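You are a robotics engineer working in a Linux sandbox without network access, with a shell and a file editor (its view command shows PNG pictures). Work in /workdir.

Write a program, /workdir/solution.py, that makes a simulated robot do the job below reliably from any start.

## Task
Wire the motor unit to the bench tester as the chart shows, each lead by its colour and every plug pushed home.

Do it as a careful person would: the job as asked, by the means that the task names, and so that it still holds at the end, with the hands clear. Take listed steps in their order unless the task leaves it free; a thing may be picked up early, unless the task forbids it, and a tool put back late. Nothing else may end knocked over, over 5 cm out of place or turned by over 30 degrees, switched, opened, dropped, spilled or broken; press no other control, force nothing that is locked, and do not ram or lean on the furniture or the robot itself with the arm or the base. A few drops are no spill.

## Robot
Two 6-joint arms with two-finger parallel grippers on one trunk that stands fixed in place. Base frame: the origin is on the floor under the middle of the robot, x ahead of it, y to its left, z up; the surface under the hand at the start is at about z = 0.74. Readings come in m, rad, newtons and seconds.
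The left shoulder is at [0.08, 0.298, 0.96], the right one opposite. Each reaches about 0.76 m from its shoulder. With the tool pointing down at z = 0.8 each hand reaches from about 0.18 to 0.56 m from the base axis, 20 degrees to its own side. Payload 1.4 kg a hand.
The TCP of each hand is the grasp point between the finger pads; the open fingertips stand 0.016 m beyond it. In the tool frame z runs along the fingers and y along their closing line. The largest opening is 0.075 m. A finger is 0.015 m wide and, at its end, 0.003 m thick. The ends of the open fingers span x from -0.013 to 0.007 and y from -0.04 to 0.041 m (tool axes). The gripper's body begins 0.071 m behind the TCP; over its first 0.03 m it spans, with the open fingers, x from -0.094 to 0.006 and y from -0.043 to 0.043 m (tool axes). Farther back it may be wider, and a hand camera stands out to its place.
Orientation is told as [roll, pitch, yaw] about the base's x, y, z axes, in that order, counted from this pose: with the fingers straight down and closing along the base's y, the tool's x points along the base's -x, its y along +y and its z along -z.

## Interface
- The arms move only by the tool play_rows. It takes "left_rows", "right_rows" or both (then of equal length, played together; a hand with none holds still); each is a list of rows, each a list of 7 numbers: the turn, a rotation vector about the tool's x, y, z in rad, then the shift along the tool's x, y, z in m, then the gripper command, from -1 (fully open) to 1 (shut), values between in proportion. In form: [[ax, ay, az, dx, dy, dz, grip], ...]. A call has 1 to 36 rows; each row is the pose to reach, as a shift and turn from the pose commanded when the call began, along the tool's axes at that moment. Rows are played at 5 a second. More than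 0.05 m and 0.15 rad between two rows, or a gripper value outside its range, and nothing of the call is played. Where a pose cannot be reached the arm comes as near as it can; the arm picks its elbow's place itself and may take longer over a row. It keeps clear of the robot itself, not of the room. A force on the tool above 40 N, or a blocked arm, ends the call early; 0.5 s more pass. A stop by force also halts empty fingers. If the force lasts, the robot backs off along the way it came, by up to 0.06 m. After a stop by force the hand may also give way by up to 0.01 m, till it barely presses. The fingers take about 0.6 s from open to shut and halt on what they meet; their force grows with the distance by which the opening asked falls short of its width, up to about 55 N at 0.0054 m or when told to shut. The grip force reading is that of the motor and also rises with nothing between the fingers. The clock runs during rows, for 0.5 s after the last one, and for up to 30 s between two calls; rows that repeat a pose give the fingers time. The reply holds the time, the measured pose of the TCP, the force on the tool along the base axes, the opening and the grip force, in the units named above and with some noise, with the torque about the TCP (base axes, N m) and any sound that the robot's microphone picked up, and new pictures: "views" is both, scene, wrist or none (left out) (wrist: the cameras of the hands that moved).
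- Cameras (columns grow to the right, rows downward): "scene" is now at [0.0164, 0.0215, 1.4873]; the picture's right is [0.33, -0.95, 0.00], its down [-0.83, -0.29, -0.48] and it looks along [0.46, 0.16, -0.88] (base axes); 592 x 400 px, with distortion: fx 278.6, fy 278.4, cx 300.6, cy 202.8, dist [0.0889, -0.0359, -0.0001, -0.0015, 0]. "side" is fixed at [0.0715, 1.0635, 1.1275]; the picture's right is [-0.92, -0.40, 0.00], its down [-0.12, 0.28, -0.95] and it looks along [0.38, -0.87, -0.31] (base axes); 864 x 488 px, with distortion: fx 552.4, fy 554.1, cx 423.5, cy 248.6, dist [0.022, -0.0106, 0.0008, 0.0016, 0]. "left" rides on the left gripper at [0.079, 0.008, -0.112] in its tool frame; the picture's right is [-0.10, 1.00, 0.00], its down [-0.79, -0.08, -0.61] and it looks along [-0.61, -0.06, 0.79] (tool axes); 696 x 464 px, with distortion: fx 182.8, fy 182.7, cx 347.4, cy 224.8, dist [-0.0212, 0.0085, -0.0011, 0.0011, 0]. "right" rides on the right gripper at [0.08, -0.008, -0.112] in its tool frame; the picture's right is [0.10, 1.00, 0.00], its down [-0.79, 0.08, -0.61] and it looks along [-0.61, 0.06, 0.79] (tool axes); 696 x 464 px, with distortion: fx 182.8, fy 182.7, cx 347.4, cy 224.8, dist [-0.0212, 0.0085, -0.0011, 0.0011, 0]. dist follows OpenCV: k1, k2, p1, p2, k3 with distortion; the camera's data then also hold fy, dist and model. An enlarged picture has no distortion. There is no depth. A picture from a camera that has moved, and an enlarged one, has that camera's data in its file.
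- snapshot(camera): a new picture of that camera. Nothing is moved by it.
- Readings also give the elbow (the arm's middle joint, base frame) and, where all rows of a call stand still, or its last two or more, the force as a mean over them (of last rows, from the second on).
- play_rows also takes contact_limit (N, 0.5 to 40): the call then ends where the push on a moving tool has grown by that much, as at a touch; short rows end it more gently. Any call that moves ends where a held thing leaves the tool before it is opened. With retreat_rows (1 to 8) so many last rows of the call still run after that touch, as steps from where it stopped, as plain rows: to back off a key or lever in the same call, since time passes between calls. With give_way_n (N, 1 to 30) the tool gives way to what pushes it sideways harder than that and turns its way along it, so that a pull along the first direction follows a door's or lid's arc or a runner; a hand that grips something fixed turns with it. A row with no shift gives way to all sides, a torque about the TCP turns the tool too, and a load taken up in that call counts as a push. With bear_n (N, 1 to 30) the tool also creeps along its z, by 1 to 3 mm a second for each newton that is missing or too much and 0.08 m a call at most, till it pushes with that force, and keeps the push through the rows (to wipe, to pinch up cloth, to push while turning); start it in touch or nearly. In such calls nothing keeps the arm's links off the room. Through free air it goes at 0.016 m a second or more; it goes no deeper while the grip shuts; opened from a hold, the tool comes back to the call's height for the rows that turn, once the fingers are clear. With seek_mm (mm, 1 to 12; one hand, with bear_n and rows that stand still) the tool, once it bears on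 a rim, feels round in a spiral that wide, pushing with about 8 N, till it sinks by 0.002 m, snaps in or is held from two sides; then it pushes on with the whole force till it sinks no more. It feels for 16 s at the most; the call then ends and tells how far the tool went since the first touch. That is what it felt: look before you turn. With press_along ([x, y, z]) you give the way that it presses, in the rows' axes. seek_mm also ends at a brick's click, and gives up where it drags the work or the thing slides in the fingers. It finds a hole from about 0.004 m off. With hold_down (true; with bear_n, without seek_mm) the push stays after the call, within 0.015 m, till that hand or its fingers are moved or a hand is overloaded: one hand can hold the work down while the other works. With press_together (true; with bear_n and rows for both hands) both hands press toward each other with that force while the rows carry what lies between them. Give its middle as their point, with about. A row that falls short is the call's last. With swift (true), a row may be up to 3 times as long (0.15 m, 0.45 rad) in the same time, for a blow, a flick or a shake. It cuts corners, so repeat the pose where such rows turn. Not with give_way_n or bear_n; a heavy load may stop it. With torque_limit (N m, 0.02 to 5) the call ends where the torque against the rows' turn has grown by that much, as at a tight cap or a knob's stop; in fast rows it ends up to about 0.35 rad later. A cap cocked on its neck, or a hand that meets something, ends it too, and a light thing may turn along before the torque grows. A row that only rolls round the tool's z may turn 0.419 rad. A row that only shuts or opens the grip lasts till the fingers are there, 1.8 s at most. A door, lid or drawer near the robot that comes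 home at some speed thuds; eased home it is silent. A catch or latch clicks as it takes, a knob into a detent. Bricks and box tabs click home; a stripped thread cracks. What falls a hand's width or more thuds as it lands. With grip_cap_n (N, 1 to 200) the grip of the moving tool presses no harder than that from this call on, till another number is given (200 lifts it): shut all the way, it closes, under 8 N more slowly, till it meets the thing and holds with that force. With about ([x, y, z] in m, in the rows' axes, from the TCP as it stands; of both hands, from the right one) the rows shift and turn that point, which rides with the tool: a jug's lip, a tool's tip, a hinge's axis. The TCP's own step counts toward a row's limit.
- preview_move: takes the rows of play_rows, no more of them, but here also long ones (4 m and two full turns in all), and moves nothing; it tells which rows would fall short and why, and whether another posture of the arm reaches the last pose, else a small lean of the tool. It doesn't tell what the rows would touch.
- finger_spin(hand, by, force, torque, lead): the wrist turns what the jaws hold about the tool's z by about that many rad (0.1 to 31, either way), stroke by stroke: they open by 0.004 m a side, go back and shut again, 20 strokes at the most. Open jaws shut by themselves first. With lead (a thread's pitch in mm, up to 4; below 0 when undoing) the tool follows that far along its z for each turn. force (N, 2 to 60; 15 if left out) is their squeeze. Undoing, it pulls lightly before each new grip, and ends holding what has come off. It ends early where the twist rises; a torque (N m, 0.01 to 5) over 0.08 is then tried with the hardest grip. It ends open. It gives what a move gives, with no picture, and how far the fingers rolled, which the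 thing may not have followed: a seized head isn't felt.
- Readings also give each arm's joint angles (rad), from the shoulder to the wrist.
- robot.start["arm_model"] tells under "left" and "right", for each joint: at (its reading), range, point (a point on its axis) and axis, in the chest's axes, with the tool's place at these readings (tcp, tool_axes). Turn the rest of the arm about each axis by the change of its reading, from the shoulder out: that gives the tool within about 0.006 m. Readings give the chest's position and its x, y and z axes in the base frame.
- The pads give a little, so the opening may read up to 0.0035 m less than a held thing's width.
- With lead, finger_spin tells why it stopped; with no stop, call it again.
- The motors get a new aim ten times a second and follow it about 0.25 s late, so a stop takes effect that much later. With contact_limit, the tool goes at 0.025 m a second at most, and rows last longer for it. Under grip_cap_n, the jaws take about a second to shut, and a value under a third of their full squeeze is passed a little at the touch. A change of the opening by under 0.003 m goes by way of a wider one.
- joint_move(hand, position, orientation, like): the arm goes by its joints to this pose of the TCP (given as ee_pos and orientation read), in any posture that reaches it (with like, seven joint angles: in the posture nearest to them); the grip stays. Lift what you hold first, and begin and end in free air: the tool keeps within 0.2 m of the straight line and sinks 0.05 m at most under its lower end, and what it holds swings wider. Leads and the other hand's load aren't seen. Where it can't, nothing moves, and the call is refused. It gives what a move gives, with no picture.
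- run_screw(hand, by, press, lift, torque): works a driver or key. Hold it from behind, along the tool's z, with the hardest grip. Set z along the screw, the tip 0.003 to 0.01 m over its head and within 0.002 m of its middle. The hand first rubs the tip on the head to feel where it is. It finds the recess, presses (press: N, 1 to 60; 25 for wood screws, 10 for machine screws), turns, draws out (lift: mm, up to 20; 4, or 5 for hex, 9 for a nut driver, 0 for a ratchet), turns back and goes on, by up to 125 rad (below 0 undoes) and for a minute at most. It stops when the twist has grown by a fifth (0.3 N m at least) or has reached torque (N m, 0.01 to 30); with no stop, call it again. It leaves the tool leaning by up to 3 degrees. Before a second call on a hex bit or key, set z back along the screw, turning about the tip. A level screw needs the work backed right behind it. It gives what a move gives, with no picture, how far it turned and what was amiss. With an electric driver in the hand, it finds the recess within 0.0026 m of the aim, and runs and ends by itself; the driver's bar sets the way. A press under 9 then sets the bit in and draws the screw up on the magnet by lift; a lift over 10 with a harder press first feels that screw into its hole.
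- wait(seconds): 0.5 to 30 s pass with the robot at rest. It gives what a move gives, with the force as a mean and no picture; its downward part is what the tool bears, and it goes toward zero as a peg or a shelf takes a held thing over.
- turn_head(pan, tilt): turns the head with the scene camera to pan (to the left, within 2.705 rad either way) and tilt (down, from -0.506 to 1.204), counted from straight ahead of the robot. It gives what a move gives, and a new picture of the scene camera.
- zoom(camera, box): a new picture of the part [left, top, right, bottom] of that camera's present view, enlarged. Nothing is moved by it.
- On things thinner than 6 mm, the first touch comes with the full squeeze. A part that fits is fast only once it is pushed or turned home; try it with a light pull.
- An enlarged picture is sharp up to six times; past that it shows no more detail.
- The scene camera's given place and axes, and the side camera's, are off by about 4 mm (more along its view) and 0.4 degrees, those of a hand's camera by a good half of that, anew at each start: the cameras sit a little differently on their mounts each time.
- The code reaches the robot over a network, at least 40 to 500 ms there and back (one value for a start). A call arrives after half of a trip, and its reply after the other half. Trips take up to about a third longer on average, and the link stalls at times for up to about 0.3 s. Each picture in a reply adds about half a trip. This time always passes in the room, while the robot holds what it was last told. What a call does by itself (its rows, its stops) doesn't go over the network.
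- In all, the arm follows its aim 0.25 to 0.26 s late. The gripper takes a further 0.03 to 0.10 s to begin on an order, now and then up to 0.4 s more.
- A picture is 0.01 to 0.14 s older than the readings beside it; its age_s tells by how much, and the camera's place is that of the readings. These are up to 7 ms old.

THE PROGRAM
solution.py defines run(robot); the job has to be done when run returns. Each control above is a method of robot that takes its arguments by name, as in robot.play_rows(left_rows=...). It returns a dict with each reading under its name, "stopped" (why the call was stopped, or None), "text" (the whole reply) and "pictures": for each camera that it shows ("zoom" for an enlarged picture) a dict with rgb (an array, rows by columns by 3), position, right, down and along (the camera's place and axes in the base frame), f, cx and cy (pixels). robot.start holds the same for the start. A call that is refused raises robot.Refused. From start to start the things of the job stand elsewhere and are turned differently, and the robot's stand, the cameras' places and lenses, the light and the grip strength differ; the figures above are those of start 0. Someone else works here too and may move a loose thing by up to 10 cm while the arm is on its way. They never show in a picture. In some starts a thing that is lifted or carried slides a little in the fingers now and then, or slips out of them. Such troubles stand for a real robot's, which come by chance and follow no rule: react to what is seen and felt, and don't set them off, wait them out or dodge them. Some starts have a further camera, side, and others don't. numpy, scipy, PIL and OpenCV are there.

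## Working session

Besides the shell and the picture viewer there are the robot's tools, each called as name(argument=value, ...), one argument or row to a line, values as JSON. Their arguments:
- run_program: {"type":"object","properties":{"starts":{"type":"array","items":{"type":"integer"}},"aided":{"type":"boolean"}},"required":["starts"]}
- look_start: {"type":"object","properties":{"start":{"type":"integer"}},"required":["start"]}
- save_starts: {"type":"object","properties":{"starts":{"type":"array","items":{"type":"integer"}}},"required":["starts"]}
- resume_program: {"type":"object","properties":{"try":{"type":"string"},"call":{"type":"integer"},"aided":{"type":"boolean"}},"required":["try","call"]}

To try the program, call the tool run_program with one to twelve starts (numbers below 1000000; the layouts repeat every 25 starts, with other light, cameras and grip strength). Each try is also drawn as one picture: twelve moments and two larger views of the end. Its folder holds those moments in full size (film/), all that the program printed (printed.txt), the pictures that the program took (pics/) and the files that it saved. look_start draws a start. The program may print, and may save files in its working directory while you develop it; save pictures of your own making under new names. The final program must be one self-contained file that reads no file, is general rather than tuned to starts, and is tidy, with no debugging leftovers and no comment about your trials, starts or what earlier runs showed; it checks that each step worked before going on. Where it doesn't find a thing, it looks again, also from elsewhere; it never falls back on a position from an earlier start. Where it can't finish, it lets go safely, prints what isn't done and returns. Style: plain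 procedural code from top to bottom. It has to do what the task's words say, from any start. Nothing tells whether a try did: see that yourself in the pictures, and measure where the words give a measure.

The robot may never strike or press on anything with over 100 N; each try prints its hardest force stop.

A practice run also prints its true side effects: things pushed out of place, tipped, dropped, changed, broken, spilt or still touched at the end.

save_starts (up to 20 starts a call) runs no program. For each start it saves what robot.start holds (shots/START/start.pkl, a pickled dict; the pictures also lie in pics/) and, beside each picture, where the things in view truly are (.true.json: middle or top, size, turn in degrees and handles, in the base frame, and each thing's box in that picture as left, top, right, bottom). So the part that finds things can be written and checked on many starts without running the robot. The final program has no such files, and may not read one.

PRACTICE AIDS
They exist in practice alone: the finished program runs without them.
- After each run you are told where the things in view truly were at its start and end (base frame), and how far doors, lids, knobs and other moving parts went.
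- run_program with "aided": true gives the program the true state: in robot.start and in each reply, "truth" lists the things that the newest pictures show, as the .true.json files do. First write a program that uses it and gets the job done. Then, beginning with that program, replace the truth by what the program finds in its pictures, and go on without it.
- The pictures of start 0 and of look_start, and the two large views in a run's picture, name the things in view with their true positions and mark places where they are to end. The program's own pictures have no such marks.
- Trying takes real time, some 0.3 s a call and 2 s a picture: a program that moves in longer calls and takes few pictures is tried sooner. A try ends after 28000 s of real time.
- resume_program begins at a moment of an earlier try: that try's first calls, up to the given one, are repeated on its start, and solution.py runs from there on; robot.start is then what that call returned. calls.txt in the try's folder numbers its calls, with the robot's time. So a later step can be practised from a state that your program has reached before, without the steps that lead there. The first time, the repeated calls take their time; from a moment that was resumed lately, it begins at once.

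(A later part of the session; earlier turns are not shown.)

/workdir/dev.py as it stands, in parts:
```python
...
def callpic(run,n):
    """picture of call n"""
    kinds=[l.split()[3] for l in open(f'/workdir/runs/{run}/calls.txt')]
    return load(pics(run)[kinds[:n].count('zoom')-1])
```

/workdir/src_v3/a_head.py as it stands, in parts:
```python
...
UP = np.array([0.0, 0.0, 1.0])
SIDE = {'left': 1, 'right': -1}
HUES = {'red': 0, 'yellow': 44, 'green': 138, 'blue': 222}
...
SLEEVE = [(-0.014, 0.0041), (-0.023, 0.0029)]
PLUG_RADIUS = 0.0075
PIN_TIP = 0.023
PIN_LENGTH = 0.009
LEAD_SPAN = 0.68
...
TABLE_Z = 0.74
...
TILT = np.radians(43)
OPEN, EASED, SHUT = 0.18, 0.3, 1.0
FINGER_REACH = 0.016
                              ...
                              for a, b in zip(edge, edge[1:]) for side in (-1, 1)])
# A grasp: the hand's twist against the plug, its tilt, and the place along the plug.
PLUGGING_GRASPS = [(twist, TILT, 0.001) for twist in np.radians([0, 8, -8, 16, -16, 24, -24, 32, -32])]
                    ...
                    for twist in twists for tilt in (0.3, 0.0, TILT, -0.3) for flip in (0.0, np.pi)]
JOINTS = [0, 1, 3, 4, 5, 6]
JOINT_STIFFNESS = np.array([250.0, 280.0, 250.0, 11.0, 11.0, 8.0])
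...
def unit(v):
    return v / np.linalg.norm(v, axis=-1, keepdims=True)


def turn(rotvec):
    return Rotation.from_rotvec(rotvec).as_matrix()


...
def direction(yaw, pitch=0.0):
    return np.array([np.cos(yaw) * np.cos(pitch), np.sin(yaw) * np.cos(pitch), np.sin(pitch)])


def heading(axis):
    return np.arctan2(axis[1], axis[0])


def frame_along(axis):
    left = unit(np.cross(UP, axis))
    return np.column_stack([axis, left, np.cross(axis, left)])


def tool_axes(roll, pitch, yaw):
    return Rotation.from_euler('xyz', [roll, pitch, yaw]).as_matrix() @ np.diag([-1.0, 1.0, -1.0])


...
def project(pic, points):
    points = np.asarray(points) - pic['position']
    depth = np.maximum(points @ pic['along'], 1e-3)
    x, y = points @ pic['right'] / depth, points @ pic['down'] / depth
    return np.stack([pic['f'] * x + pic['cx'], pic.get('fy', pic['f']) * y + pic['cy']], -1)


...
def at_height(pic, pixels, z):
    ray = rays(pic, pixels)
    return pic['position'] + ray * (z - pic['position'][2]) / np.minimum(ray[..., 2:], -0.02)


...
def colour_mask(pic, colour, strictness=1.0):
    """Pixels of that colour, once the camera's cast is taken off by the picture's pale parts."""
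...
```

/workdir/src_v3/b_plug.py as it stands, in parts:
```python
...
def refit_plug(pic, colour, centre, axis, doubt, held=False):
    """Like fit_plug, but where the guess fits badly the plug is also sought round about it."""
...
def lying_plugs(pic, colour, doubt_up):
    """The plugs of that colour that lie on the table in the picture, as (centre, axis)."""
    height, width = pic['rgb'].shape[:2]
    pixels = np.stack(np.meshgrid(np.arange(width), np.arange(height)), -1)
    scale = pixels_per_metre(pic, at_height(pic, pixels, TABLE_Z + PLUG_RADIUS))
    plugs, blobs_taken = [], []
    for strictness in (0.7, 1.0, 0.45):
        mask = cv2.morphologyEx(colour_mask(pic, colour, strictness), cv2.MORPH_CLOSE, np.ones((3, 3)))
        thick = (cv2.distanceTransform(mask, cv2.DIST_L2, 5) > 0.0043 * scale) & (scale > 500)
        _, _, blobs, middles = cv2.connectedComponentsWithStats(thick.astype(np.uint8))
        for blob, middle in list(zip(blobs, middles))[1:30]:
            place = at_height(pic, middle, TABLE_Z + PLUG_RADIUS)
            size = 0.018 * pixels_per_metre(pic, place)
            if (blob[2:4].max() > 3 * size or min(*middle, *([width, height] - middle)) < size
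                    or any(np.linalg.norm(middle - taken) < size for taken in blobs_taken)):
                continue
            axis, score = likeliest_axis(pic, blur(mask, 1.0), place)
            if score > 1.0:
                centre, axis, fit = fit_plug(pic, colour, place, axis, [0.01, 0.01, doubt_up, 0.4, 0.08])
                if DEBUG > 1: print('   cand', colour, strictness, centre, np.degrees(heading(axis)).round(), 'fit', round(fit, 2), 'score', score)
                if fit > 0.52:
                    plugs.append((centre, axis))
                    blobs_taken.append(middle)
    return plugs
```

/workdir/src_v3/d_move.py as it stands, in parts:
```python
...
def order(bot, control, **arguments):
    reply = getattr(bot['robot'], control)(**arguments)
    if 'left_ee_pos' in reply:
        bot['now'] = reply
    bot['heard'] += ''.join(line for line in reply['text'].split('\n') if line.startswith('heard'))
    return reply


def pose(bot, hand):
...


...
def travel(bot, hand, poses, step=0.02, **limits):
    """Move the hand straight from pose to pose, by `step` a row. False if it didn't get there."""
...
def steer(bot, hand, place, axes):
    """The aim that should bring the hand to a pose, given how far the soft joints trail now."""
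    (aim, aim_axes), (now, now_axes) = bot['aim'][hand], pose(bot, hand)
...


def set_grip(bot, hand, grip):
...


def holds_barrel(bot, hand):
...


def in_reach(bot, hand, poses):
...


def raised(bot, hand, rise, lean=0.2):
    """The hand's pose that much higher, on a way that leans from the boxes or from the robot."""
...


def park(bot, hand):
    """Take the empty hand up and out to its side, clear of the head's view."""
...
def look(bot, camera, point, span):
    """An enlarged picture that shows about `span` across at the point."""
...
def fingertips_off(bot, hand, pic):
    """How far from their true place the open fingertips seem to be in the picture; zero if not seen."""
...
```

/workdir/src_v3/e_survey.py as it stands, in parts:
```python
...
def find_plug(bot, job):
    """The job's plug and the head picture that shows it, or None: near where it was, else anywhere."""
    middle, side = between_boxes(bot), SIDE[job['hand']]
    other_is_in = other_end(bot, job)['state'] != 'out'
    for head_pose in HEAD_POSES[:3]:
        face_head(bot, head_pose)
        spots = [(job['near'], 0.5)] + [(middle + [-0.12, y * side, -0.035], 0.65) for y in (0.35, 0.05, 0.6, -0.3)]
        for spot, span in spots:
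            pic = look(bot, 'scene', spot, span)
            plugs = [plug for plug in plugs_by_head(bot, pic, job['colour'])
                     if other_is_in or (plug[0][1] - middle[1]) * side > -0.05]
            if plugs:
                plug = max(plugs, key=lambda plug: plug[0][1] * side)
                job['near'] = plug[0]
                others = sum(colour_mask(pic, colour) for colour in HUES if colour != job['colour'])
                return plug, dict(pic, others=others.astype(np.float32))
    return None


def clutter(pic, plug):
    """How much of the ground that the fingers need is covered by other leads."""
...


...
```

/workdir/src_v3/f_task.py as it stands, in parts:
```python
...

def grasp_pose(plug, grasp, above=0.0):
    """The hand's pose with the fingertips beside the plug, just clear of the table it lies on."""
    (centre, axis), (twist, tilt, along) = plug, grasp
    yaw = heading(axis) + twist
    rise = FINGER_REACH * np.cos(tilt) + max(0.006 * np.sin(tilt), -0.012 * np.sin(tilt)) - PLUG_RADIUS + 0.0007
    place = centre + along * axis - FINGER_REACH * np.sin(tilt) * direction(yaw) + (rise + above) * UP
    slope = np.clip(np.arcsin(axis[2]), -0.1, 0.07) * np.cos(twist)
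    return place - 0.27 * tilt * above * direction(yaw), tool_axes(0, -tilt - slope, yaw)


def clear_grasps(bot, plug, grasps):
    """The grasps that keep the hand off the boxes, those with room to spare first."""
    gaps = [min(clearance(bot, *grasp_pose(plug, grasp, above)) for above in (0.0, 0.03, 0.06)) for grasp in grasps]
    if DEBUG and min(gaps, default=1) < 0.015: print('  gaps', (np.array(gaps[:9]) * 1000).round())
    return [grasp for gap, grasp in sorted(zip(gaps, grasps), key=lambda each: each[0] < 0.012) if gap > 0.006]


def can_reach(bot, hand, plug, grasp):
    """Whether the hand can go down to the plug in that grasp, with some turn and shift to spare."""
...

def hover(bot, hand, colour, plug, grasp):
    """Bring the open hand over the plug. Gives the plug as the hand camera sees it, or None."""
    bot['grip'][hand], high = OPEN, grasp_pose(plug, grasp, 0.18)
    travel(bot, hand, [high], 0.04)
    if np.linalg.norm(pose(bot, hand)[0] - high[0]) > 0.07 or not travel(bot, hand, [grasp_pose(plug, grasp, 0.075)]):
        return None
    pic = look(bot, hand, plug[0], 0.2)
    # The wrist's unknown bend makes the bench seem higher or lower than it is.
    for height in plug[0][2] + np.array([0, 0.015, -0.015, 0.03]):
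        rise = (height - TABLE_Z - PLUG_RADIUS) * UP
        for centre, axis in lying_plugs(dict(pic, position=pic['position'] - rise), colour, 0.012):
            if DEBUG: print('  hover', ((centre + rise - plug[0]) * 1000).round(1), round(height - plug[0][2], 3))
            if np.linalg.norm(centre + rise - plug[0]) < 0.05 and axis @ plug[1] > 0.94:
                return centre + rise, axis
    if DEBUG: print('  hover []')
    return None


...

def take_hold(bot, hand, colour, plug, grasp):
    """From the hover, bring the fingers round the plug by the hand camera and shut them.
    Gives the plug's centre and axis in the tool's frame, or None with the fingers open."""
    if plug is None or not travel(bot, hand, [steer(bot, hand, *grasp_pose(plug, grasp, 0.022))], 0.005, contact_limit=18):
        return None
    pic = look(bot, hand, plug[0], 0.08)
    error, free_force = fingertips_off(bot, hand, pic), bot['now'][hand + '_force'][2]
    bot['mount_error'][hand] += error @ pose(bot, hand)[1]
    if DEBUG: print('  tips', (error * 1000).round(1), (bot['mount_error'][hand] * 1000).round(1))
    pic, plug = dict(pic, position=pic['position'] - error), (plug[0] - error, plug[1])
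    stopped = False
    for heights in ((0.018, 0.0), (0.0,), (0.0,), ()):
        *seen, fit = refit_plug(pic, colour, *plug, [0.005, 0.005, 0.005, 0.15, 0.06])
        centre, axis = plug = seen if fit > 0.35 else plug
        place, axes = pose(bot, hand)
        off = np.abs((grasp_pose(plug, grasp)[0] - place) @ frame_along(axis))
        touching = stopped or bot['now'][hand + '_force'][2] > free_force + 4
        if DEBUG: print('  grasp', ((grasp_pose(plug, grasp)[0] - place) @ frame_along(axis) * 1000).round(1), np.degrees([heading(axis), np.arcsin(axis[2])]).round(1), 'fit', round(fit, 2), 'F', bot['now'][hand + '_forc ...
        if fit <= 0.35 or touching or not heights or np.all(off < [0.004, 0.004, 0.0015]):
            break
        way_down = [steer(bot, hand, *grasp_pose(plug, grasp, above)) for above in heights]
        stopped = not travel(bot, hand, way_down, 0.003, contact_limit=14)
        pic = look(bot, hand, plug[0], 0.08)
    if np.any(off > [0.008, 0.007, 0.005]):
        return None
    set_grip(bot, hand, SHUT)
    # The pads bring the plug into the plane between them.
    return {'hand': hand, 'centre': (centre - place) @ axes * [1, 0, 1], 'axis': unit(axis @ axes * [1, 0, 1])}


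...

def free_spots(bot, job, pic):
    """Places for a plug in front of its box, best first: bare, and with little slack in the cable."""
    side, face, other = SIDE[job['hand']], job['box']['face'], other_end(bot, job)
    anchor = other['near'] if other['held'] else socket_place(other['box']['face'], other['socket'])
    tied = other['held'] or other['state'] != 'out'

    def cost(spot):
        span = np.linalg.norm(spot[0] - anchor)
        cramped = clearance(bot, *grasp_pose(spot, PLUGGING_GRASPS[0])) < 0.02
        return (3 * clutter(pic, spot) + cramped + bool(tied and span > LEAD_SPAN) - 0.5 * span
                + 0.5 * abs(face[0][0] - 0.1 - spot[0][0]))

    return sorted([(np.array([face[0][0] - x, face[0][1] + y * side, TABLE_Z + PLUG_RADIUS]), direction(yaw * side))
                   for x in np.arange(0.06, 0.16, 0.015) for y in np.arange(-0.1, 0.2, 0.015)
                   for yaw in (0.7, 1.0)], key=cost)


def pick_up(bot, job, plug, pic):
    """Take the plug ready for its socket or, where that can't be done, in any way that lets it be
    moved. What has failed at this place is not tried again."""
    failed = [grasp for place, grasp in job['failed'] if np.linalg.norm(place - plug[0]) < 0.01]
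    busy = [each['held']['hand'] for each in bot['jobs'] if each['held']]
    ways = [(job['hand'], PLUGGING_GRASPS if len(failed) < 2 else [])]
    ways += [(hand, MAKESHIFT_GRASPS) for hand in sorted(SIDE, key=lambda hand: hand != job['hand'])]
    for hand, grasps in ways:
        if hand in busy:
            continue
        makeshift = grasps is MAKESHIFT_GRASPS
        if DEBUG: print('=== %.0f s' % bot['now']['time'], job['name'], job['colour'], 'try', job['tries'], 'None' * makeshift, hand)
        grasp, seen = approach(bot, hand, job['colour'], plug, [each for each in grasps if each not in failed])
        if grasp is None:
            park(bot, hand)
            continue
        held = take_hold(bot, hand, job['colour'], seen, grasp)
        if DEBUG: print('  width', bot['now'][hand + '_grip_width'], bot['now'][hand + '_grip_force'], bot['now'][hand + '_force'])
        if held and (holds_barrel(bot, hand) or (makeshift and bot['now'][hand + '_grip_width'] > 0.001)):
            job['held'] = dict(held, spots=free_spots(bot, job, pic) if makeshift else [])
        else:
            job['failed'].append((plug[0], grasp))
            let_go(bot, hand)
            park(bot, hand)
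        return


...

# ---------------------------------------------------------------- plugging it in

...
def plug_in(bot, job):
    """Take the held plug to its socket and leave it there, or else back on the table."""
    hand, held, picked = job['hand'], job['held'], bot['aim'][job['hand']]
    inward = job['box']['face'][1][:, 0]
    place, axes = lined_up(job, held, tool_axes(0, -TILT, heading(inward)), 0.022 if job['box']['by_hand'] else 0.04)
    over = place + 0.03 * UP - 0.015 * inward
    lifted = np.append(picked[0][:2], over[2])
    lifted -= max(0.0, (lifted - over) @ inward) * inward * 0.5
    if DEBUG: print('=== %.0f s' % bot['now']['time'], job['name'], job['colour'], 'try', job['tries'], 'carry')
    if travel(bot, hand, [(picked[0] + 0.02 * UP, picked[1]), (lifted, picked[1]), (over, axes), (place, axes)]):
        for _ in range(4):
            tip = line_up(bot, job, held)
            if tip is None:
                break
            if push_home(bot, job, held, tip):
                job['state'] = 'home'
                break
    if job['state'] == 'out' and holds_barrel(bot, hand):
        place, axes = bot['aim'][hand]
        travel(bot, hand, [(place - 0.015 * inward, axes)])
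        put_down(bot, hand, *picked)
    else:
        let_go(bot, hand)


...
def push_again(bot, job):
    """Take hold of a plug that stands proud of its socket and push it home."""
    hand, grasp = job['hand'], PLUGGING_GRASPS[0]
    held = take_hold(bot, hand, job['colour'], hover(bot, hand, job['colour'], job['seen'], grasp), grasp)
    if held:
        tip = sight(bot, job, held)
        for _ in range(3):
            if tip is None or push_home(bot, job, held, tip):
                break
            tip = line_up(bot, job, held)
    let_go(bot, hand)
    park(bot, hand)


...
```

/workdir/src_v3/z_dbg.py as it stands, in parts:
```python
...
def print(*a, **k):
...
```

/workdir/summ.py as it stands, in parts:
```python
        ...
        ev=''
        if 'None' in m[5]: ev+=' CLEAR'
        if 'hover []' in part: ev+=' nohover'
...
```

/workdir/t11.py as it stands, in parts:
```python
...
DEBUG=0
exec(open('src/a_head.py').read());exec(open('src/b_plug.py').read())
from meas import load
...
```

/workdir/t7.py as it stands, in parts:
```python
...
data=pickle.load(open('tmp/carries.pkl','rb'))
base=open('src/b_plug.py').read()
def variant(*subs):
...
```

View /workdir/tmp/m.png

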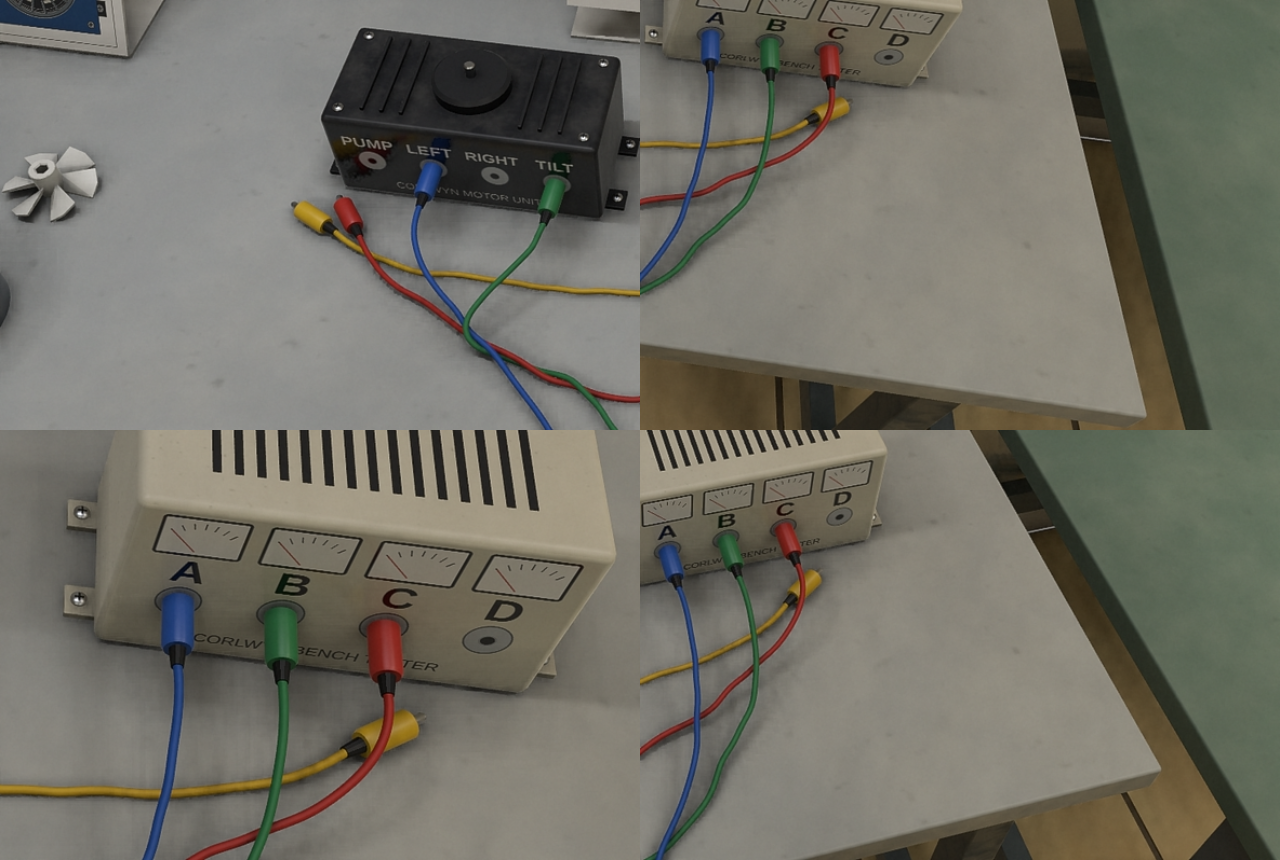

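```bash
cd /workdir; python3 - <<'E'
import re
def sub(f,a,b):
    t=open(f).read(); assert t.count(a)==1,(f,a,t.count(a)); open(f,'w').write(t.replace(a,b))
sub('src/b_plug.py','''    for strictness in (0.7, 1.0, 0.45):
        mask = cv2.morphologyEx(colour_mask(pic, colour, strictness), cv2.MORPH_CLOSE, np.ones((3, 3)))
''','''    # The last pass bridges a cable that hangs across the plug.
    for strictness, gap in ((0.7, 3), (1.0, 3), (0.45, 3), (0.7, int(0.004 * np.median(scale)) * 2 + 1)):
        mask = cv2.morphologyEx(colour_mask(pic, colour, strictness), cv2.MORPH_CLOSE, np.ones((gap, gap)))
''')
sub('src/b_plug.py','''    return plugs
''','''    return plugs


def lying_cable(pic, colour, middle, reach):
    """Stretches of the cable of that colour within reach of a place, each told like a plug."""
    rows, cols = np.nonzero(colour_mask(pic, colour, 0.7))
    points = at_height(pic, np.column_stack([cols, rows]), TABLE_Z + CABLE_RADIUS)[:, :2]
    points, stretches = points[np.linalg.norm(points - middle[:2], axis=1) < reach], []
    for seed in 0.012 * np.unique(np.round(points / 0.012), axis=0):
        near = points[np.linalg.norm(points - seed, axis=1) < 0.015]
        if len(near) > 20:
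            spread, axes = np.linalg.eigh(np.cov(near.T))
            if spread[0] < CABLE_RADIUS ** 2 and spread[1] > 0.0065 ** 2:
                forward = axes[:, 1] * np.copysign(1, axes[0, 1])
                stretches.append((np.append(near.mean(0), TABLE_Z + PLUG_RADIUS), np.append(forward, 0)))
    return stretches
''')
sub('src/a_head.py','PLUG_RADIUS = 0.0075\n','PLUG_RADIUS = 0.0075\nCABLE_RADIUS = 0.0025\n')
E
cat > t20.py <<'E'
exec(open('dev.py').read())
DEBUG=2
r='022_start1017'
ims=[]
for n,c,mid in ((113,'yellow',[.534,.39]),(259,'yellow',[.53,-.25]),(303,'red',[.556,.24]),(271,'yellow',[.53,-.25]),(189,'red',[.52,.33]),(283,'yellow',[.47,.44])):
    p=callpic(r,n); im=p['rgb'].copy()
    t=time.time(); print(n,lying_plugs(p,c,0.001 if n not in(189,283) else 0.012),time.time()-t)
    t=time.time(); S=lying_cable(p,c,np.array(mid),0.2); print(len(S),time.time()-t)
    im=cv2.resize(im,None,fx=2,fy=2)
    for ce,ax in S:
        a,b=(2*project(p,[ce-0.005*UP-0.004*ax,ce-0.005*UP+0.004*ax])).astype(int)
        cv2.line(im,tuple(a),tuple(b),(0,255,255),2)
    ims.append(cv2.resize(im,(640,430),interpolation=cv2.INTER_AREA))
cv2.imwrite('tmp/m.png',np.vstack([np.hstack(ims[i:i+2]) for i in (0,2,4)])[:,:,::-1])
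E
python3 t20.py
```

```text
   cand yellow 0.7 [0.5338 0.39   0.7476] 63.0 fit 0.86 score 2.2784886
113 [(array([0.5338, 0.39  , 0.7476]), array([0.4516, 0.8921, 0.0155]))] 0.2148270606994629
27 0.020212173461914062
   cand yellow 0.45 [ 0.6547 -0.4521  0.7476] -179.0 fit 0.3 score 1.4791427
   cand yellow 0.45 [ 0.2955 -0.2411  0.7475] -45.0 fit 0.36 score 1.0298848
   cand yellow 0.7 [ 0.529  -0.2394  0.7475] -56.0 fit 0.75 score 1.8711753
259 [(array([ 0.529 , -0.2394,  0.7475]), array([ 0.5542, -0.8323, -0.0115]))] 0.5438649654388428
20 0.015572309494018555
   cand red 0.7 [0.5559 0.241  0.7477] 120.0 fit 1.0 score 1.8024793
303 [(array([0.5559, 0.241 , 0.7477]), array([-0.4965,  0.867 ,  0.0424]))] 0.2281205654144287
22 0.01656317710876465
   cand yellow 0.7 [ 0.5349 -0.2417  0.7475] -56.0 fit 0.72 score 1.9326671
271 [(array([ 0.5349, -0.2417,  0.7475]), array([ 0.5564, -0.8309, -0.0021]))] 0.24323773384094238
17 0.016087770462036133
   cand red 0.7 [0.5273 0.3491 0.7566] -177.0 fit 0.14 score 1.7773702
   cand red 0.7 [0.5632 0.3471 0.7475] 0.0 fit 0.0 score 1.4311249
   cand red 1.0 [0.5191 0.3519 0.75  ] -176.0 fit 0.23 score 1.8149853
   cand red 1.0 [0.5633 0.347  0.7475] 0.0 fit 0.0 score 1.4354167
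   cand red 0.45 [0.5263 0.3495 0.7565] -179.0 fit 0.14 score 1.7796257
   cand red 0.45 [0.5632 0.3471 0.7475] 0.0 fit 0.0 score 1.4311249
   cand red 0.7 [0.5443 0.3527 0.7355] -146.0 fit 0.86 score 2.1108255
189 [(array([0.5443, 0.3527, 0.7355]), array([-0.828 , -0.5521,  0.0978]))] 0.9798388481140137
3 0.028517484664916992
   cand yellow 0.7 [0.4721 0.481  0.7428] 78.0 fit 0.84 score 2.1460822
283 [(array([0.4721, 0.481 , 0.7428]), array([ 0.2068,  0.9737, -0.096 ]))] 0.28006410598754883
2 0.02222132682800293
```

View /workdir/tmp/m.png

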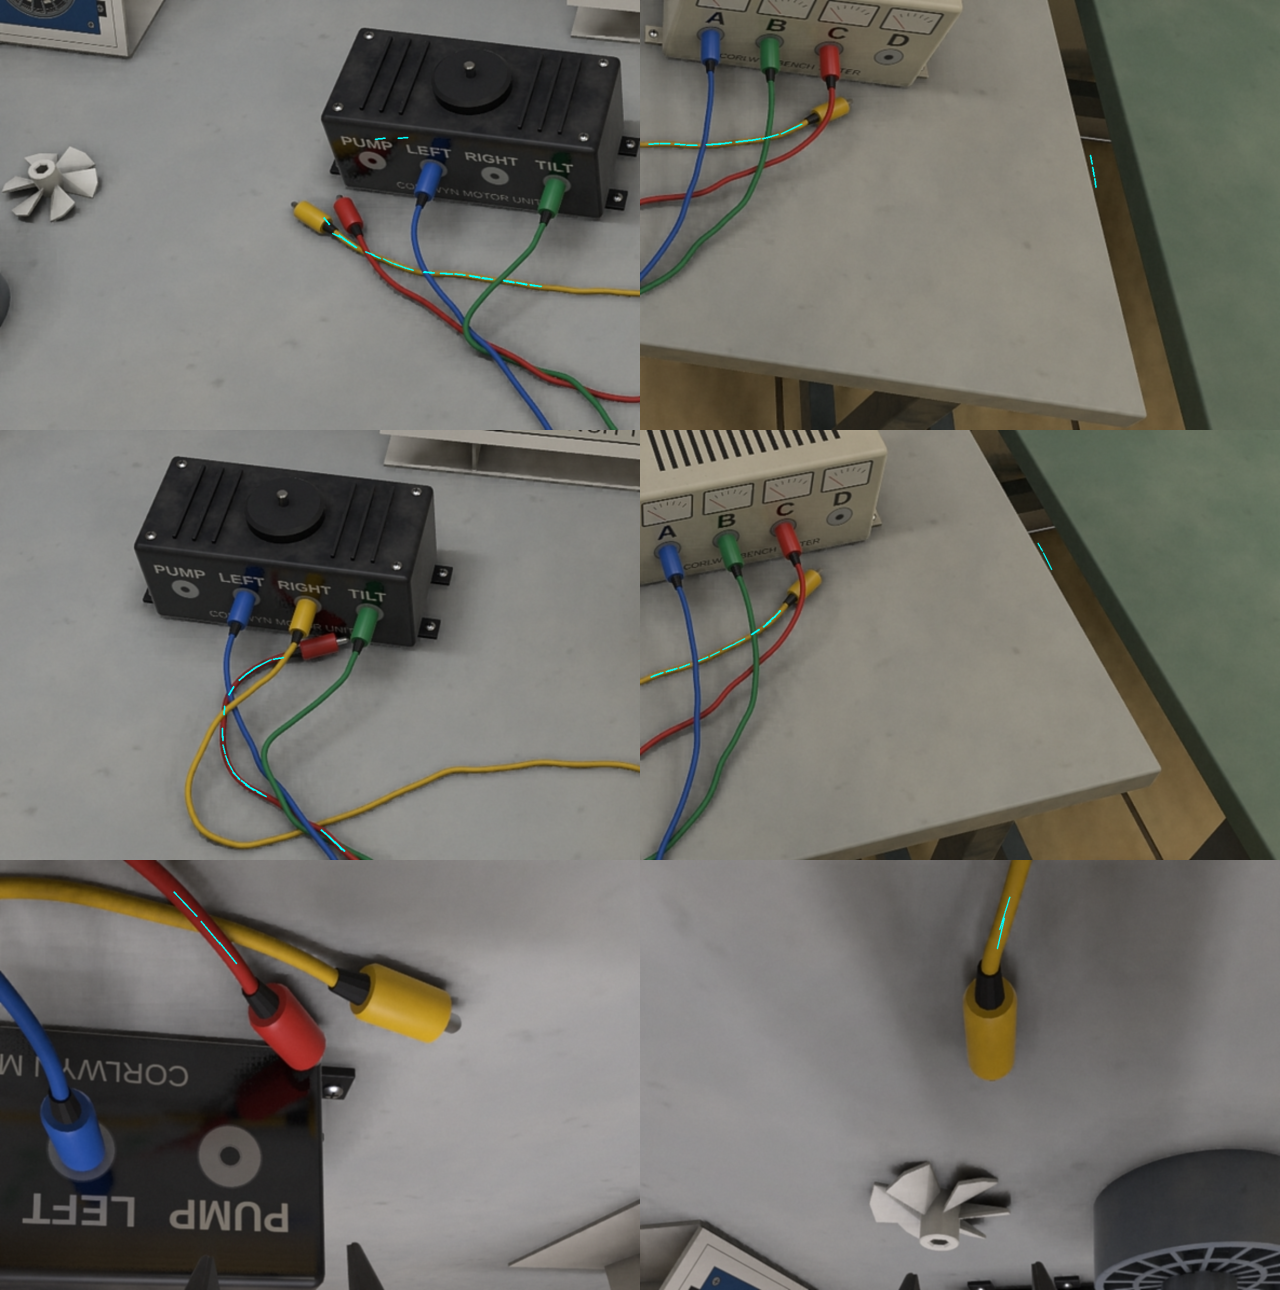

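```bash
cd /workdir; cat > ed.py <<'E'
def sub(f,a,b):
    f='/workdir/src/'+f
    t=open(f).read(); assert t.count(a)==1,(f,a,t.count(a)); open(f,'w').write(t.replace(a,b))
def between(f,start,end,new):
    f='/workdir/src/'+f
    t=open(f).read(); assert t.count(start)==1,(start,t.count(start)); i=t.index(start); j=t.index(end,i); open(f,'w').write(t[:i]+new+t[j:])
E
python3 - <<'E'
from ed import *
sub('b_plug.py',"np.nonzero(colour_mask(pic, colour, 0.7))","np.nonzero(colour_mask(pic, colour, 0.85))")
between('a_head.py',"# A grasp: the hand's","JOINTS =","""# A grasp: the hand's twist against the plug or the cable, and its tilt.
PLUGGING_GRASPS = [(twist, TILT) for twist in np.radians([0, 8, -8, 16, -16, 24, -24, 32, -32])]
MAKESHIFT_GRASPS = [(twist + flip, tilt) for twist in (0.0, 0.4, -0.4) for tilt in (0.3, 0.0, TILT, -0.3)
                    for flip in (0.0, np.pi)]
CABLE_GRASPS = [(twist, tilt) for twist in (0.0, 0.35, -0.35, 0.7, -0.7) for tilt in (0.3, TILT)]
""")
sub('e_survey.py',"""                others = sum(colour_mask(pic, colour) for colour in HUES if colour != job['colour'])
                return plug, dict(pic, others=others.astype(np.float32))
    return None
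""","""                return plug, with_others(pic, job['colour'])
    return None


def with_others(pic, colour):
    \"\"\"The picture with a mask of the leads of all other colours.\"\"\"
    return dict(pic, others=sum(colour_mask(pic, other) for other in HUES if other != colour).astype(np.float32))
""")
between('f_task.py',"def grasp_pose(","def clear_grasps",'''def grasp_pose(plug, grasp, above=0.0, aside=0.0):
    """The hand's pose with the fingertips beside the plug, just clear of the table it lies on."""
    (centre, axis), (twist, tilt) = plug, grasp
    yaw = heading(axis) + twist
    rise = FINGER_REACH * np.cos(tilt) + max(0.006 * np.sin(tilt), -0.012 * np.sin(tilt)) - PLUG_RADIUS + 0.0007
    back = FINGER_REACH * np.sin(tilt) + 0.27 * tilt * above
    place = centre + frame_along(axis) @ [0.001, aside, 0] - back * direction(yaw) + (rise + above) * UP
    slope = np.clip(np.arcsin(axis[2]), -0.1, 0.07) * np.cos(twist)
    return place, tool_axes(0, -tilt - slope, yaw)


''')
between('f_task.py',"def hover(","def take_hold",'''def hover(bot, hand, plug, grasp):
    """Bring the open hand over the plug. Gives the hand camera's picture, or None if it didn't get there."""
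    bot['grip'][hand], high = OPEN, grasp_pose(plug, grasp, 0.18)
    travel(bot, hand, [high], 0.04)
    if np.linalg.norm(pose(bot, hand)[0] - high[0]) > 0.07 or not travel(bot, hand, [grasp_pose(plug, grasp, 0.075)]):
        return None
    return look(bot, hand, plug[0], 0.2)


def plug_below(pic, colour, plug):
    """The plug as the hovering hand's picture shows it, or None."""
    # The wrist's unknown bend makes the bench seem higher or lower than it is.
    for height in plug[0][2] + np.array([0, 0.015, -0.015, 0.03] if pic else []):
        rise = (height - TABLE_Z - PLUG_RADIUS) * UP
        for centre, axis in lying_plugs(dict(pic, position=pic['position'] - rise), colour, 0.012):
            if DEBUG: print('  hover', ((centre + rise - plug[0]) * 1000).round(1), round(height - plug[0][2], 3))
            if np.linalg.norm(centre + rise - plug[0]) < 0.05 and axis @ plug[1] > 0.94:
                return centre + rise, axis
    if DEBUG: print('  hover []')
    return None


def approach(bot, hand, colour, plug, grasps):
    """Hover in the first grasp that is in reach of the plug, also where the hand camera then sees it.
    Gives that grasp, None if there is none, and what plug_below gives."""
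    for grasp in clear_grasps(bot, plug, grasps):
        if can_reach(bot, hand, plug, grasp):
            if DEBUG: print('  grasp is', hand, np.round(grasp, 2))
            plug = plug_below(hover(bot, hand, plug, grasp), colour, plug)
            if plug is None or can_reach(bot, hand, plug, grasp):
                return grasp, plug
    return None, None


def room_for_fingers(pic, plug):
    """How far aside of the plug the hand should come down, so as to take in no other lead."""
    left = frame_along(plug[1])[:, 1]
    return min((0.0, 0.008, -0.008), key=lambda aside: clutter(pic, (plug[0] + aside * left, plug[1])) + 3 * abs(aside))


''')
between('f_task.py',"def take_hold","def free_spots",'''def take_hold(bot, hand, colour, plug, grasp, aside=0.0):
    """From the hover, bring the fingers round the plug by the hand camera and shut them.
    Gives the plug's centre and axis in the tool's frame, or None with the fingers open."""
    if plug is None:
        return None
    if not travel(bot, hand, [steer(bot, hand, *grasp_pose(plug, grasp, 0.022))], 0.005, contact_limit=18):
        return None
    pic = look(bot, hand, plug[0], 0.08)
    error, free_force = fingertips_off(bot, hand, pic), bot['now'][hand + '_force'][2]
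    bot['mount_error'][hand] += error @ pose(bot, hand)[1]
    if DEBUG: print('  tips', (error * 1000).round(1), (bot['mount_error'][hand] * 1000).round(1), 'aside' * (aside != 0))
    pic, plug = dict(pic, position=pic['position'] - error), (plug[0] - error, plug[1])
    stopped = False
    for heights in ((0.018, 0.0), (0.0,), (0.0,), ()):
        *seen, fit = refit_plug(pic, colour, *plug, [0.005, 0.005, 0.005, 0.15, 0.06])
        centre, axis = plug = seen if fit > 0.35 else plug
        place, axes = pose(bot, hand)
        off = np.abs((grasp_pose(plug, grasp, 0.0, aside / 2)[0] - place) @ frame_along(axis)) - [0, abs(aside) / 2, 0]
        touching = stopped or bot['now'][hand + '_force'][2] > free_force + 4
        if DEBUG: print('  grasp', ((grasp_pose(plug, grasp, 0, aside)[0] - place) @ frame_along(axis) * 1000).round(1), np.degrees([heading(axis), np.arcsin(axis[2])]).round(1), 'fit', round(fit, 2), 'F', bot['now'][hand + '_force'])
        if fit <= 0.35 or touching or not heights or np.all(off < [0.004, 0.004, 0.0015]):
            break
        way_down = [steer(bot, hand, *grasp_pose(plug, grasp, above, aside)) for above in heights]
        stopped = not travel(bot, hand, way_down, 0.003, contact_limit=14)
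        pic = look(bot, hand, plug[0], 0.08)
    if np.any(off > [0.008, 0.007, 0.005]):
        return None
    set_grip(bot, hand, SHUT)
    # The pads bring the plug into the plane between them.
    return {'hand': hand, 'centre': (centre - place) @ axes * [1, 0, 1], 'axis': unit(axis @ axes * [1, 0, 1])}


def pinch_cable(bot, hand, colour, stretch, grasp):
    """Set the fingertips on the table on both sides of a stretch of cable and shut them. True if they hold it."""
    pic = hover(bot, hand, stretch, grasp)
    seen = lying_cable(pic, colour, stretch[0], 0.06) if pic else []
    if not seen:
        return False
    pic = with_others(pic, colour)
    centre, _ = min(seen, key=lambda each: np.linalg.norm(each[0] - stretch[0]) + 0.5 * clutter(pic, each))
    if DEBUG: print('  cable', ((centre - stretch[0]) * 1000).round(1), len(seen))
    travel(bot, hand, [steer(bot, hand, *grasp_pose((centre, stretch[1]), grasp, 0.025))], 0.005, contact_limit=18)
    rows = [[0.0] * 6 + [OPEN]] * 16 + [[0.0] * 6 + [SHUT]] * 5
    order(bot, 'play_rows', **{hand + '_rows': rows}, bear_n=2, press_along=(-UP @ pose(bot, hand)[1]).tolist())
    bot['aim'][hand], bot['grip'][hand] = pose(bot, hand), SHUT
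    if DEBUG: print('  pinch', ((grasp_pose((centre, stretch[1]), grasp)[0] - pose(bot, hand)[0]) @ frame_along(stretch[1]) * 1000).round(1), 'width', bot['now'][hand + '_grip_width'], bot['now'][hand + '_force']); look(bot, hand, centre, 0.1)
    return 0.001 < bot['now'][hand + '_grip_width'] < 0.01


def let_go(bot, hand):
    set_grip(bot, hand, EASED)
    travel(bot, hand, [raised(bot, hand, 0.03)], 0.01)


def way_to_lay(bot, held, place, axes):
    """The poses that lift the held plug clear and lay it on the table with the hand at that pose.
    One that hangs by its cable touches down first, and the cable is laid out behind it."""
    (now, now_axes), ahead = bot['aim'][held['hand']], axes @ held['centre'] * [1, 1, 0]
    high = max(now[2], place[2] + 0.045 + np.linalg.norm(ahead))
    return [(np.append(now[:2], high), now_axes), (np.append((place + ahead)[:2], high), axes),
            (place + 0.3 * ahead + 0.04 * UP, axes), (place + 0.003 * UP, axes)]


def put_down(bot, hand, way):
    travel(bot, hand, way[:-1])
    travel(bot, hand, way[-1:], 0.005, contact_limit=12)
    let_go(bot, hand)


''')
between('f_task.py',"def pick_up","# ---------------------------------------------------------------- plugging",'''def failed_at(job, place):
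    return [grasp for where, grasp in job['failed'] if np.linalg.norm(where - place) < 0.012]


def take_barrel(bot, job, hand, plug, pic, grasps):
    """Try for the plug in the first of the grasps that can be done. False if there is none."""
    untried = [grasp for grasp in grasps if grasp not in failed_at(job, plug[0])]
    if DEBUG: print('=== %.0f s' % bot['now']['time'], job['name'], job['colour'], 'try', job['tries'], 'None' * (grasps is MAKESHIFT_GRASPS), hand)
    grasp, seen = approach(bot, hand, job['colour'], plug, untried)
    if grasp is None:
        park(bot, hand)
        return False
    held = take_hold(bot, hand, job['colour'], seen, grasp, room_for_fingers(pic, plug))
    if DEBUG: print('  width', bot['now'][hand + '_grip_width'], bot['now'][hand + '_grip_force'], bot['now'][hand + '_force'])
    if held and holds_barrel(bot, hand):
        job['held'] = dict(held, spots=[] if grasps is PLUGGING_GRASPS else free_spots(bot, job, pic))
    else:
        give_up(bot, job, hand, plug[0], grasp)
    return True


def take_cable(bot, job, hand, plug, pic):
    """Try for the cable where it lies free, as near the plug as can be. False if there is no such place."""
    stretches = [each for each in lying_cable(pic, job['colour'], plug[0], 0.2)
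                 if np.linalg.norm(each[0] - plug[0]) > 0.032 and not failed_at(job, each[0])]
    if DEBUG: print('=== %.0f s' % bot['now']['time'], job['name'], job['colour'], 'try', job['tries'], 'CABLE', hand, len(stretches))
    for stretch in sorted(stretches, key=lambda each: np.linalg.norm(each[0] - plug[0]) + clutter(pic, each))[:24:2]:
        for grasp in clear_grasps(bot, stretch, CABLE_GRASPS)[:4]:
            if not can_reach(bot, hand, stretch, grasp):
                continue
            if DEBUG: print('  grasp is', hand, np.round(grasp, 2), stretch[0], np.degrees(heading(stretch[1])).round(), 'dist', np.linalg.norm(stretch[0] - plug[0]).round(3), 'clutter', clutter(pic, stretch).round(3))
            if pinch_cable(bot, hand, job['colour'], stretch, grasp):
                place, axes = grasp_pose(stretch, grasp)
                job['held'] = {'hand': hand, 'centre': (plug[0] - place) @ axes,
                               'axis': unit(plug[0] - stretch[0]) @ axes, 'spots': free_spots(bot, job, pic)}
            else:
                give_up(bot, job, hand, stretch[0], grasp)
            return True
    return False


def give_up(bot, job, hand, place, grasp):
    job['failed'].append((place, grasp))
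    let_go(bot, hand)
    park(bot, hand)


def pick_up(bot, job, plug, pic):
    """Make one try for the plug: ready for its socket or, where that can't be done, in any way that
    lets it be moved, by its barrel or by its cable. What has failed at this place is not tried again."""
    busy = [each['held']['hand'] for each in bot['jobs'] if each['held']]
    hands = sorted(set(SIDE) - set(busy), key=lambda hand: hand != job['hand'])
    failures = len(failed_at(job, plug[0]))
    if job['hand'] in hands and failures < 2 and take_barrel(bot, job, job['hand'], plug, pic, PLUGGING_GRASPS):
        return
    for hand in hands:
        if failures < 3 and take_barrel(bot, job, hand, plug, pic, MAKESHIFT_GRASPS):
            return
        if take_cable(bot, job, hand, plug, pic):
            return
    job['failed'] = []


def lay_clear(bot, job):
    """Lay a plug that is held in a makeshift way on the best free spot that the hand can reach."""
    hand, centre = job['held']['hand'], job['held']['centre']
    place, axes = bot['aim'][hand]
    now = heading(axes @ job['held']['axis'])
    for spot, part in product(job['held']['spots'][::20], (1.0, 0.6, 0.0)):
        swing = np.clip((heading(spot[1]) - now + np.pi) % (2 * np.pi) - np.pi, -2, 2)
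        turned = turn(part * swing * UP) @ axes
        goal = place + (spot[0] - job['near'] + (axes - turned) @ centre) * [1, 1, 0]
        way = way_to_lay(bot, job['held'], goal, turned)
        if in_reach(bot, hand, way):
            if DEBUG: print('  lay at', spot[0], np.degrees(heading(spot[1])).round(), part)
            put_down(bot, hand, way)
            job.update(near=spot[0], failed=[])
            return
    let_go(bot, hand)


''')
sub('f_task.py',"        put_down(bot, hand, *picked)","        put_down(bot, hand, way_to_lay(bot, held, *picked))")
sub('f_task.py',"""    held = take_hold(bot, hand, job['colour'], hover(bot, hand, job['colour'], job['seen'], grasp), grasp)
""","""    plug = plug_below(hover(bot, hand, job['seen'], grasp), job['colour'], job['seen'])
    held = take_hold(bot, hand, job['colour'], plug, grasp)
""")
E
sed -i "s/if 'None' in m\[5\]: ev+=' CLEAR'/if 'grasp is' not in part and not carry: continue\n        if 'None' in m[5]: ev+=' CLEAR'\n        if 'CABLE' in m[5]: ev+=' CABLE'+''.join(re.findall(r'dist (\\\\S+)',part))\n        if 'aside' in part: ev+=' aside'/" summ.py; sed -n 8,14p summ.py; ./build.sh
```

```text
        tag=m[2][0].upper()+m[3][0]; carry=m[5].startswith('carry')
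        ev=''
        if 'grasp is' not in part and not carry: continue
        if 'None' in m[5]: ev+=' CLEAR'
        if 'CABLE' in m[5]: ev+=' CABLE'+''.join(re.findall(r'dist (\S+)',part))
        if 'aside' in part: ev+=' aside'
        if 'hover []' in part: ev+=' nohover'
1254 solution.py
```

run_program(
  starts=[1017,1005,1016],
)

```text
start 1017: the program ran to its end; ended at 748 s after 411 calls; force stops 0; side effects: none; picture: runs/023_start1017/film.png
truly, at the start (base frame, m): red lead middle [0.465, 0.018, 0.743]; red plug middle [0.543, 0.351, 0.748], turned -68.0 degrees; red plug middle [0.48, -0.359, 0.747], turned -166.0 degrees; blue lead middle [0.346, 0.009, 0.743]; blue plug middle [0.365, 0.383, 0.747], turned -26.0 degrees; blue plug middle [0.386, -0.364, 0.747], turned -150.0 degrees; yellow lead middle [0.506, 0.002, 0.743]; yellow plug middle [0.53, 0.376, 0.747], turned -27.0 degrees; yellow plug middle [0.54, -0.371, 0.747], turned -151.0 degrees; green lead middle [0.43, 0.1, 0.743]; green plug middle [0.524, 0.461, 0.747], turned -25.0 degrees; green plug middle [0.415, -0.271, 0.747], turned -164.0 degrees; outlet guard middle [0.405, 0.62, 0.77], turned -90.0 degrees; new impeller middle [0.53, 0.59, 0.752], turned -80.0 degrees
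truly, at the end (base frame, m): red lead middle [0.43, 0.047, 0.753]; red plug middle [0.552, 0.332, 0.782], turned -91.0 degrees; red plug middle [0.551, -0.244, 0.781], turned -91.0 degrees; blue lead middle [0.422, 0.126, 0.75]; blue plug middle [0.549, 0.386, 0.751], turned -52.0 degrees; blue plug middle [0.552, -0.148, 0.782], turned -91.0 degrees; yellow lead middle [0.469, -0.021, 0.748]; yellow plug middle [0.545, 0.338, 0.747], turned -17.0 degrees; yellow plug middle [0.551, -0.292, 0.782], turned -90.0 degrees; green lead middle [0.428, 0.043, 0.754]; green plug middle [0.55, 0.188, 0.781], turned -93.0 degrees; green plug middle [0.551, -0.196, 0.781], turned -91.0 degrees; outlet guard middle [0.405, 0.62, 0.77], turned -90.0 degrees
Not done: the yellow plug is not home in socket 3 from the left of the motor unit
Not done: the blue plug is not home in socket 2 from the left of the motor unit

start 1005: the program ran to its end; ended at 426 s after 247 calls; force stops 0; side effects: none; picture: runs/023_start1005/film.png
truly, at the start (base frame, m): red lead middle [0.454, 0.02, 0.743]; red plug middle [0.483, 0.393, 0.747], turned -28.0 degrees; red plug middle [0.483, -0.353, 0.747], turned -152.0 degrees; blue lead middle [0.352, -0.04, 0.743]; blue plug middle [0.36, 0.334, 0.747], turned -25.0 degrees; blue plug middle [0.401, -0.411, 0.747], turned -149.0 degrees; yellow lead middle [0.5, 0.02, 0.743]; yellow plug middle [0.529, 0.393, 0.747], turned -28.0 degrees; yellow plug middle [0.529, -0.354, 0.747], turned -152.0 degrees; green lead middle [0.394, 0.044, 0.743]; green plug middle [0.422, 0.417, 0.747], turned -28.0 degrees; green plug middle [0.424, -0.329, 0.747], turned -152.0 degrees; outlet guard middle [0.405, 0.62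, 0.77], turned -90.0 degrees; new impeller middle [0.53, 0.59, 0.752], turned -80.0 degrees
truly, at the end (base frame, m): red lead middle [0.433, 0.041, 0.753]; red plug middle [0.552, 0.332, 0.782], turned -90.0 degrees; red plug middle [0.551, -0.244, 0.782], turned -91.0 degrees; blue lead middle [0.397, 0.035, 0.755]; blue plug middle [0.552, 0.284, 0.782], turned -90.0 degrees; blue plug middle [0.552, -0.148, 0.782], turned -90.0 degrees; yellow lead middle [0.434, -0.041, 0.753]; yellow plug middle [0.552, 0.236, 0.782], turned -90.0 degrees; yellow plug middle [0.552, -0.292, 0.782], turned -89.0 degrees; green lead middle [0.378, 0.005, 0.753]; green plug middle [0.552, 0.188, 0.782], turned -91.0 degrees; green plug middle [0.551, -0.196, 0.782], turned -89.0 degrees; outlet guard middle [0.405, 0.62, 0.77], turned -90.0 degrees
All four leads are wired as the chart shows.

start 1016: the program ran to its end; ended at 398 s after 241 calls; force stops 0; side effects: none; picture: runs/023_start1016/film.png
truly, at the start (base frame, m): red lead middle [0.354, 0.07, 0.743]; red plug middle [0.383, 0.443, 0.747], turned -28.0 degrees; red plug middle [0.383, -0.303, 0.747], turned -152.0 degrees; blue lead middle [0.221, 0.025, 0.743]; blue plug middle [0.253, 0.398, 0.747], turned -28.0 degrees; blue plug middle [0.248, -0.348, 0.747], turned -152.0 degrees; yellow lead middle [0.415, 0.11, 0.743]; yellow plug middle [0.459, 0.482, 0.747], turned -30.0 degrees; yellow plug middle [0.428, -0.264, 0.747], turned -154.0 degrees; green lead middle [0.308, 0.07, 0.743]; green plug middle [0.337, 0.443, 0.747], turned -28.0 degrees; green plug middle [0.337, -0.303, 0.747], turned -152.0 degrees
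truly, at the end (base frame, m): red lead middle [0.347, 0.086, 0.752]; red plug middle [0.452, 0.382, 0.782], turned -91.0 degrees; red plug middle [0.451, -0.194, 0.781], turned -90.0 degrees; blue lead middle [0.284, 0.106, 0.753]; blue plug middle [0.452, 0.334, 0.782], turned -91.0 degrees; blue plug middle [0.452, -0.098, 0.782], turned -90.0 degrees; yellow lead middle [0.376, 0.078, 0.749]; yellow plug middle [0.452, 0.286, 0.782], turned -91.0 degrees; yellow plug middle [0.427, -0.251, 0.747], turned -161.0 degrees; green lead middle [0.281, 0.076, 0.752]; green plug middle [0.452, 0.238, 0.782], turned -90.0 degrees; green plug middle [0.45, -0.146, 0.782], turned -90.0 degrees; outlet guard middle [0.305, 0.67, 0.77], turned -90.0 degrees; new impeller middle [0.43, 0.64, 0.752], turned -80.0 degrees
Not done: the yellow plug is not home in socket 4 from the left of the tester
```

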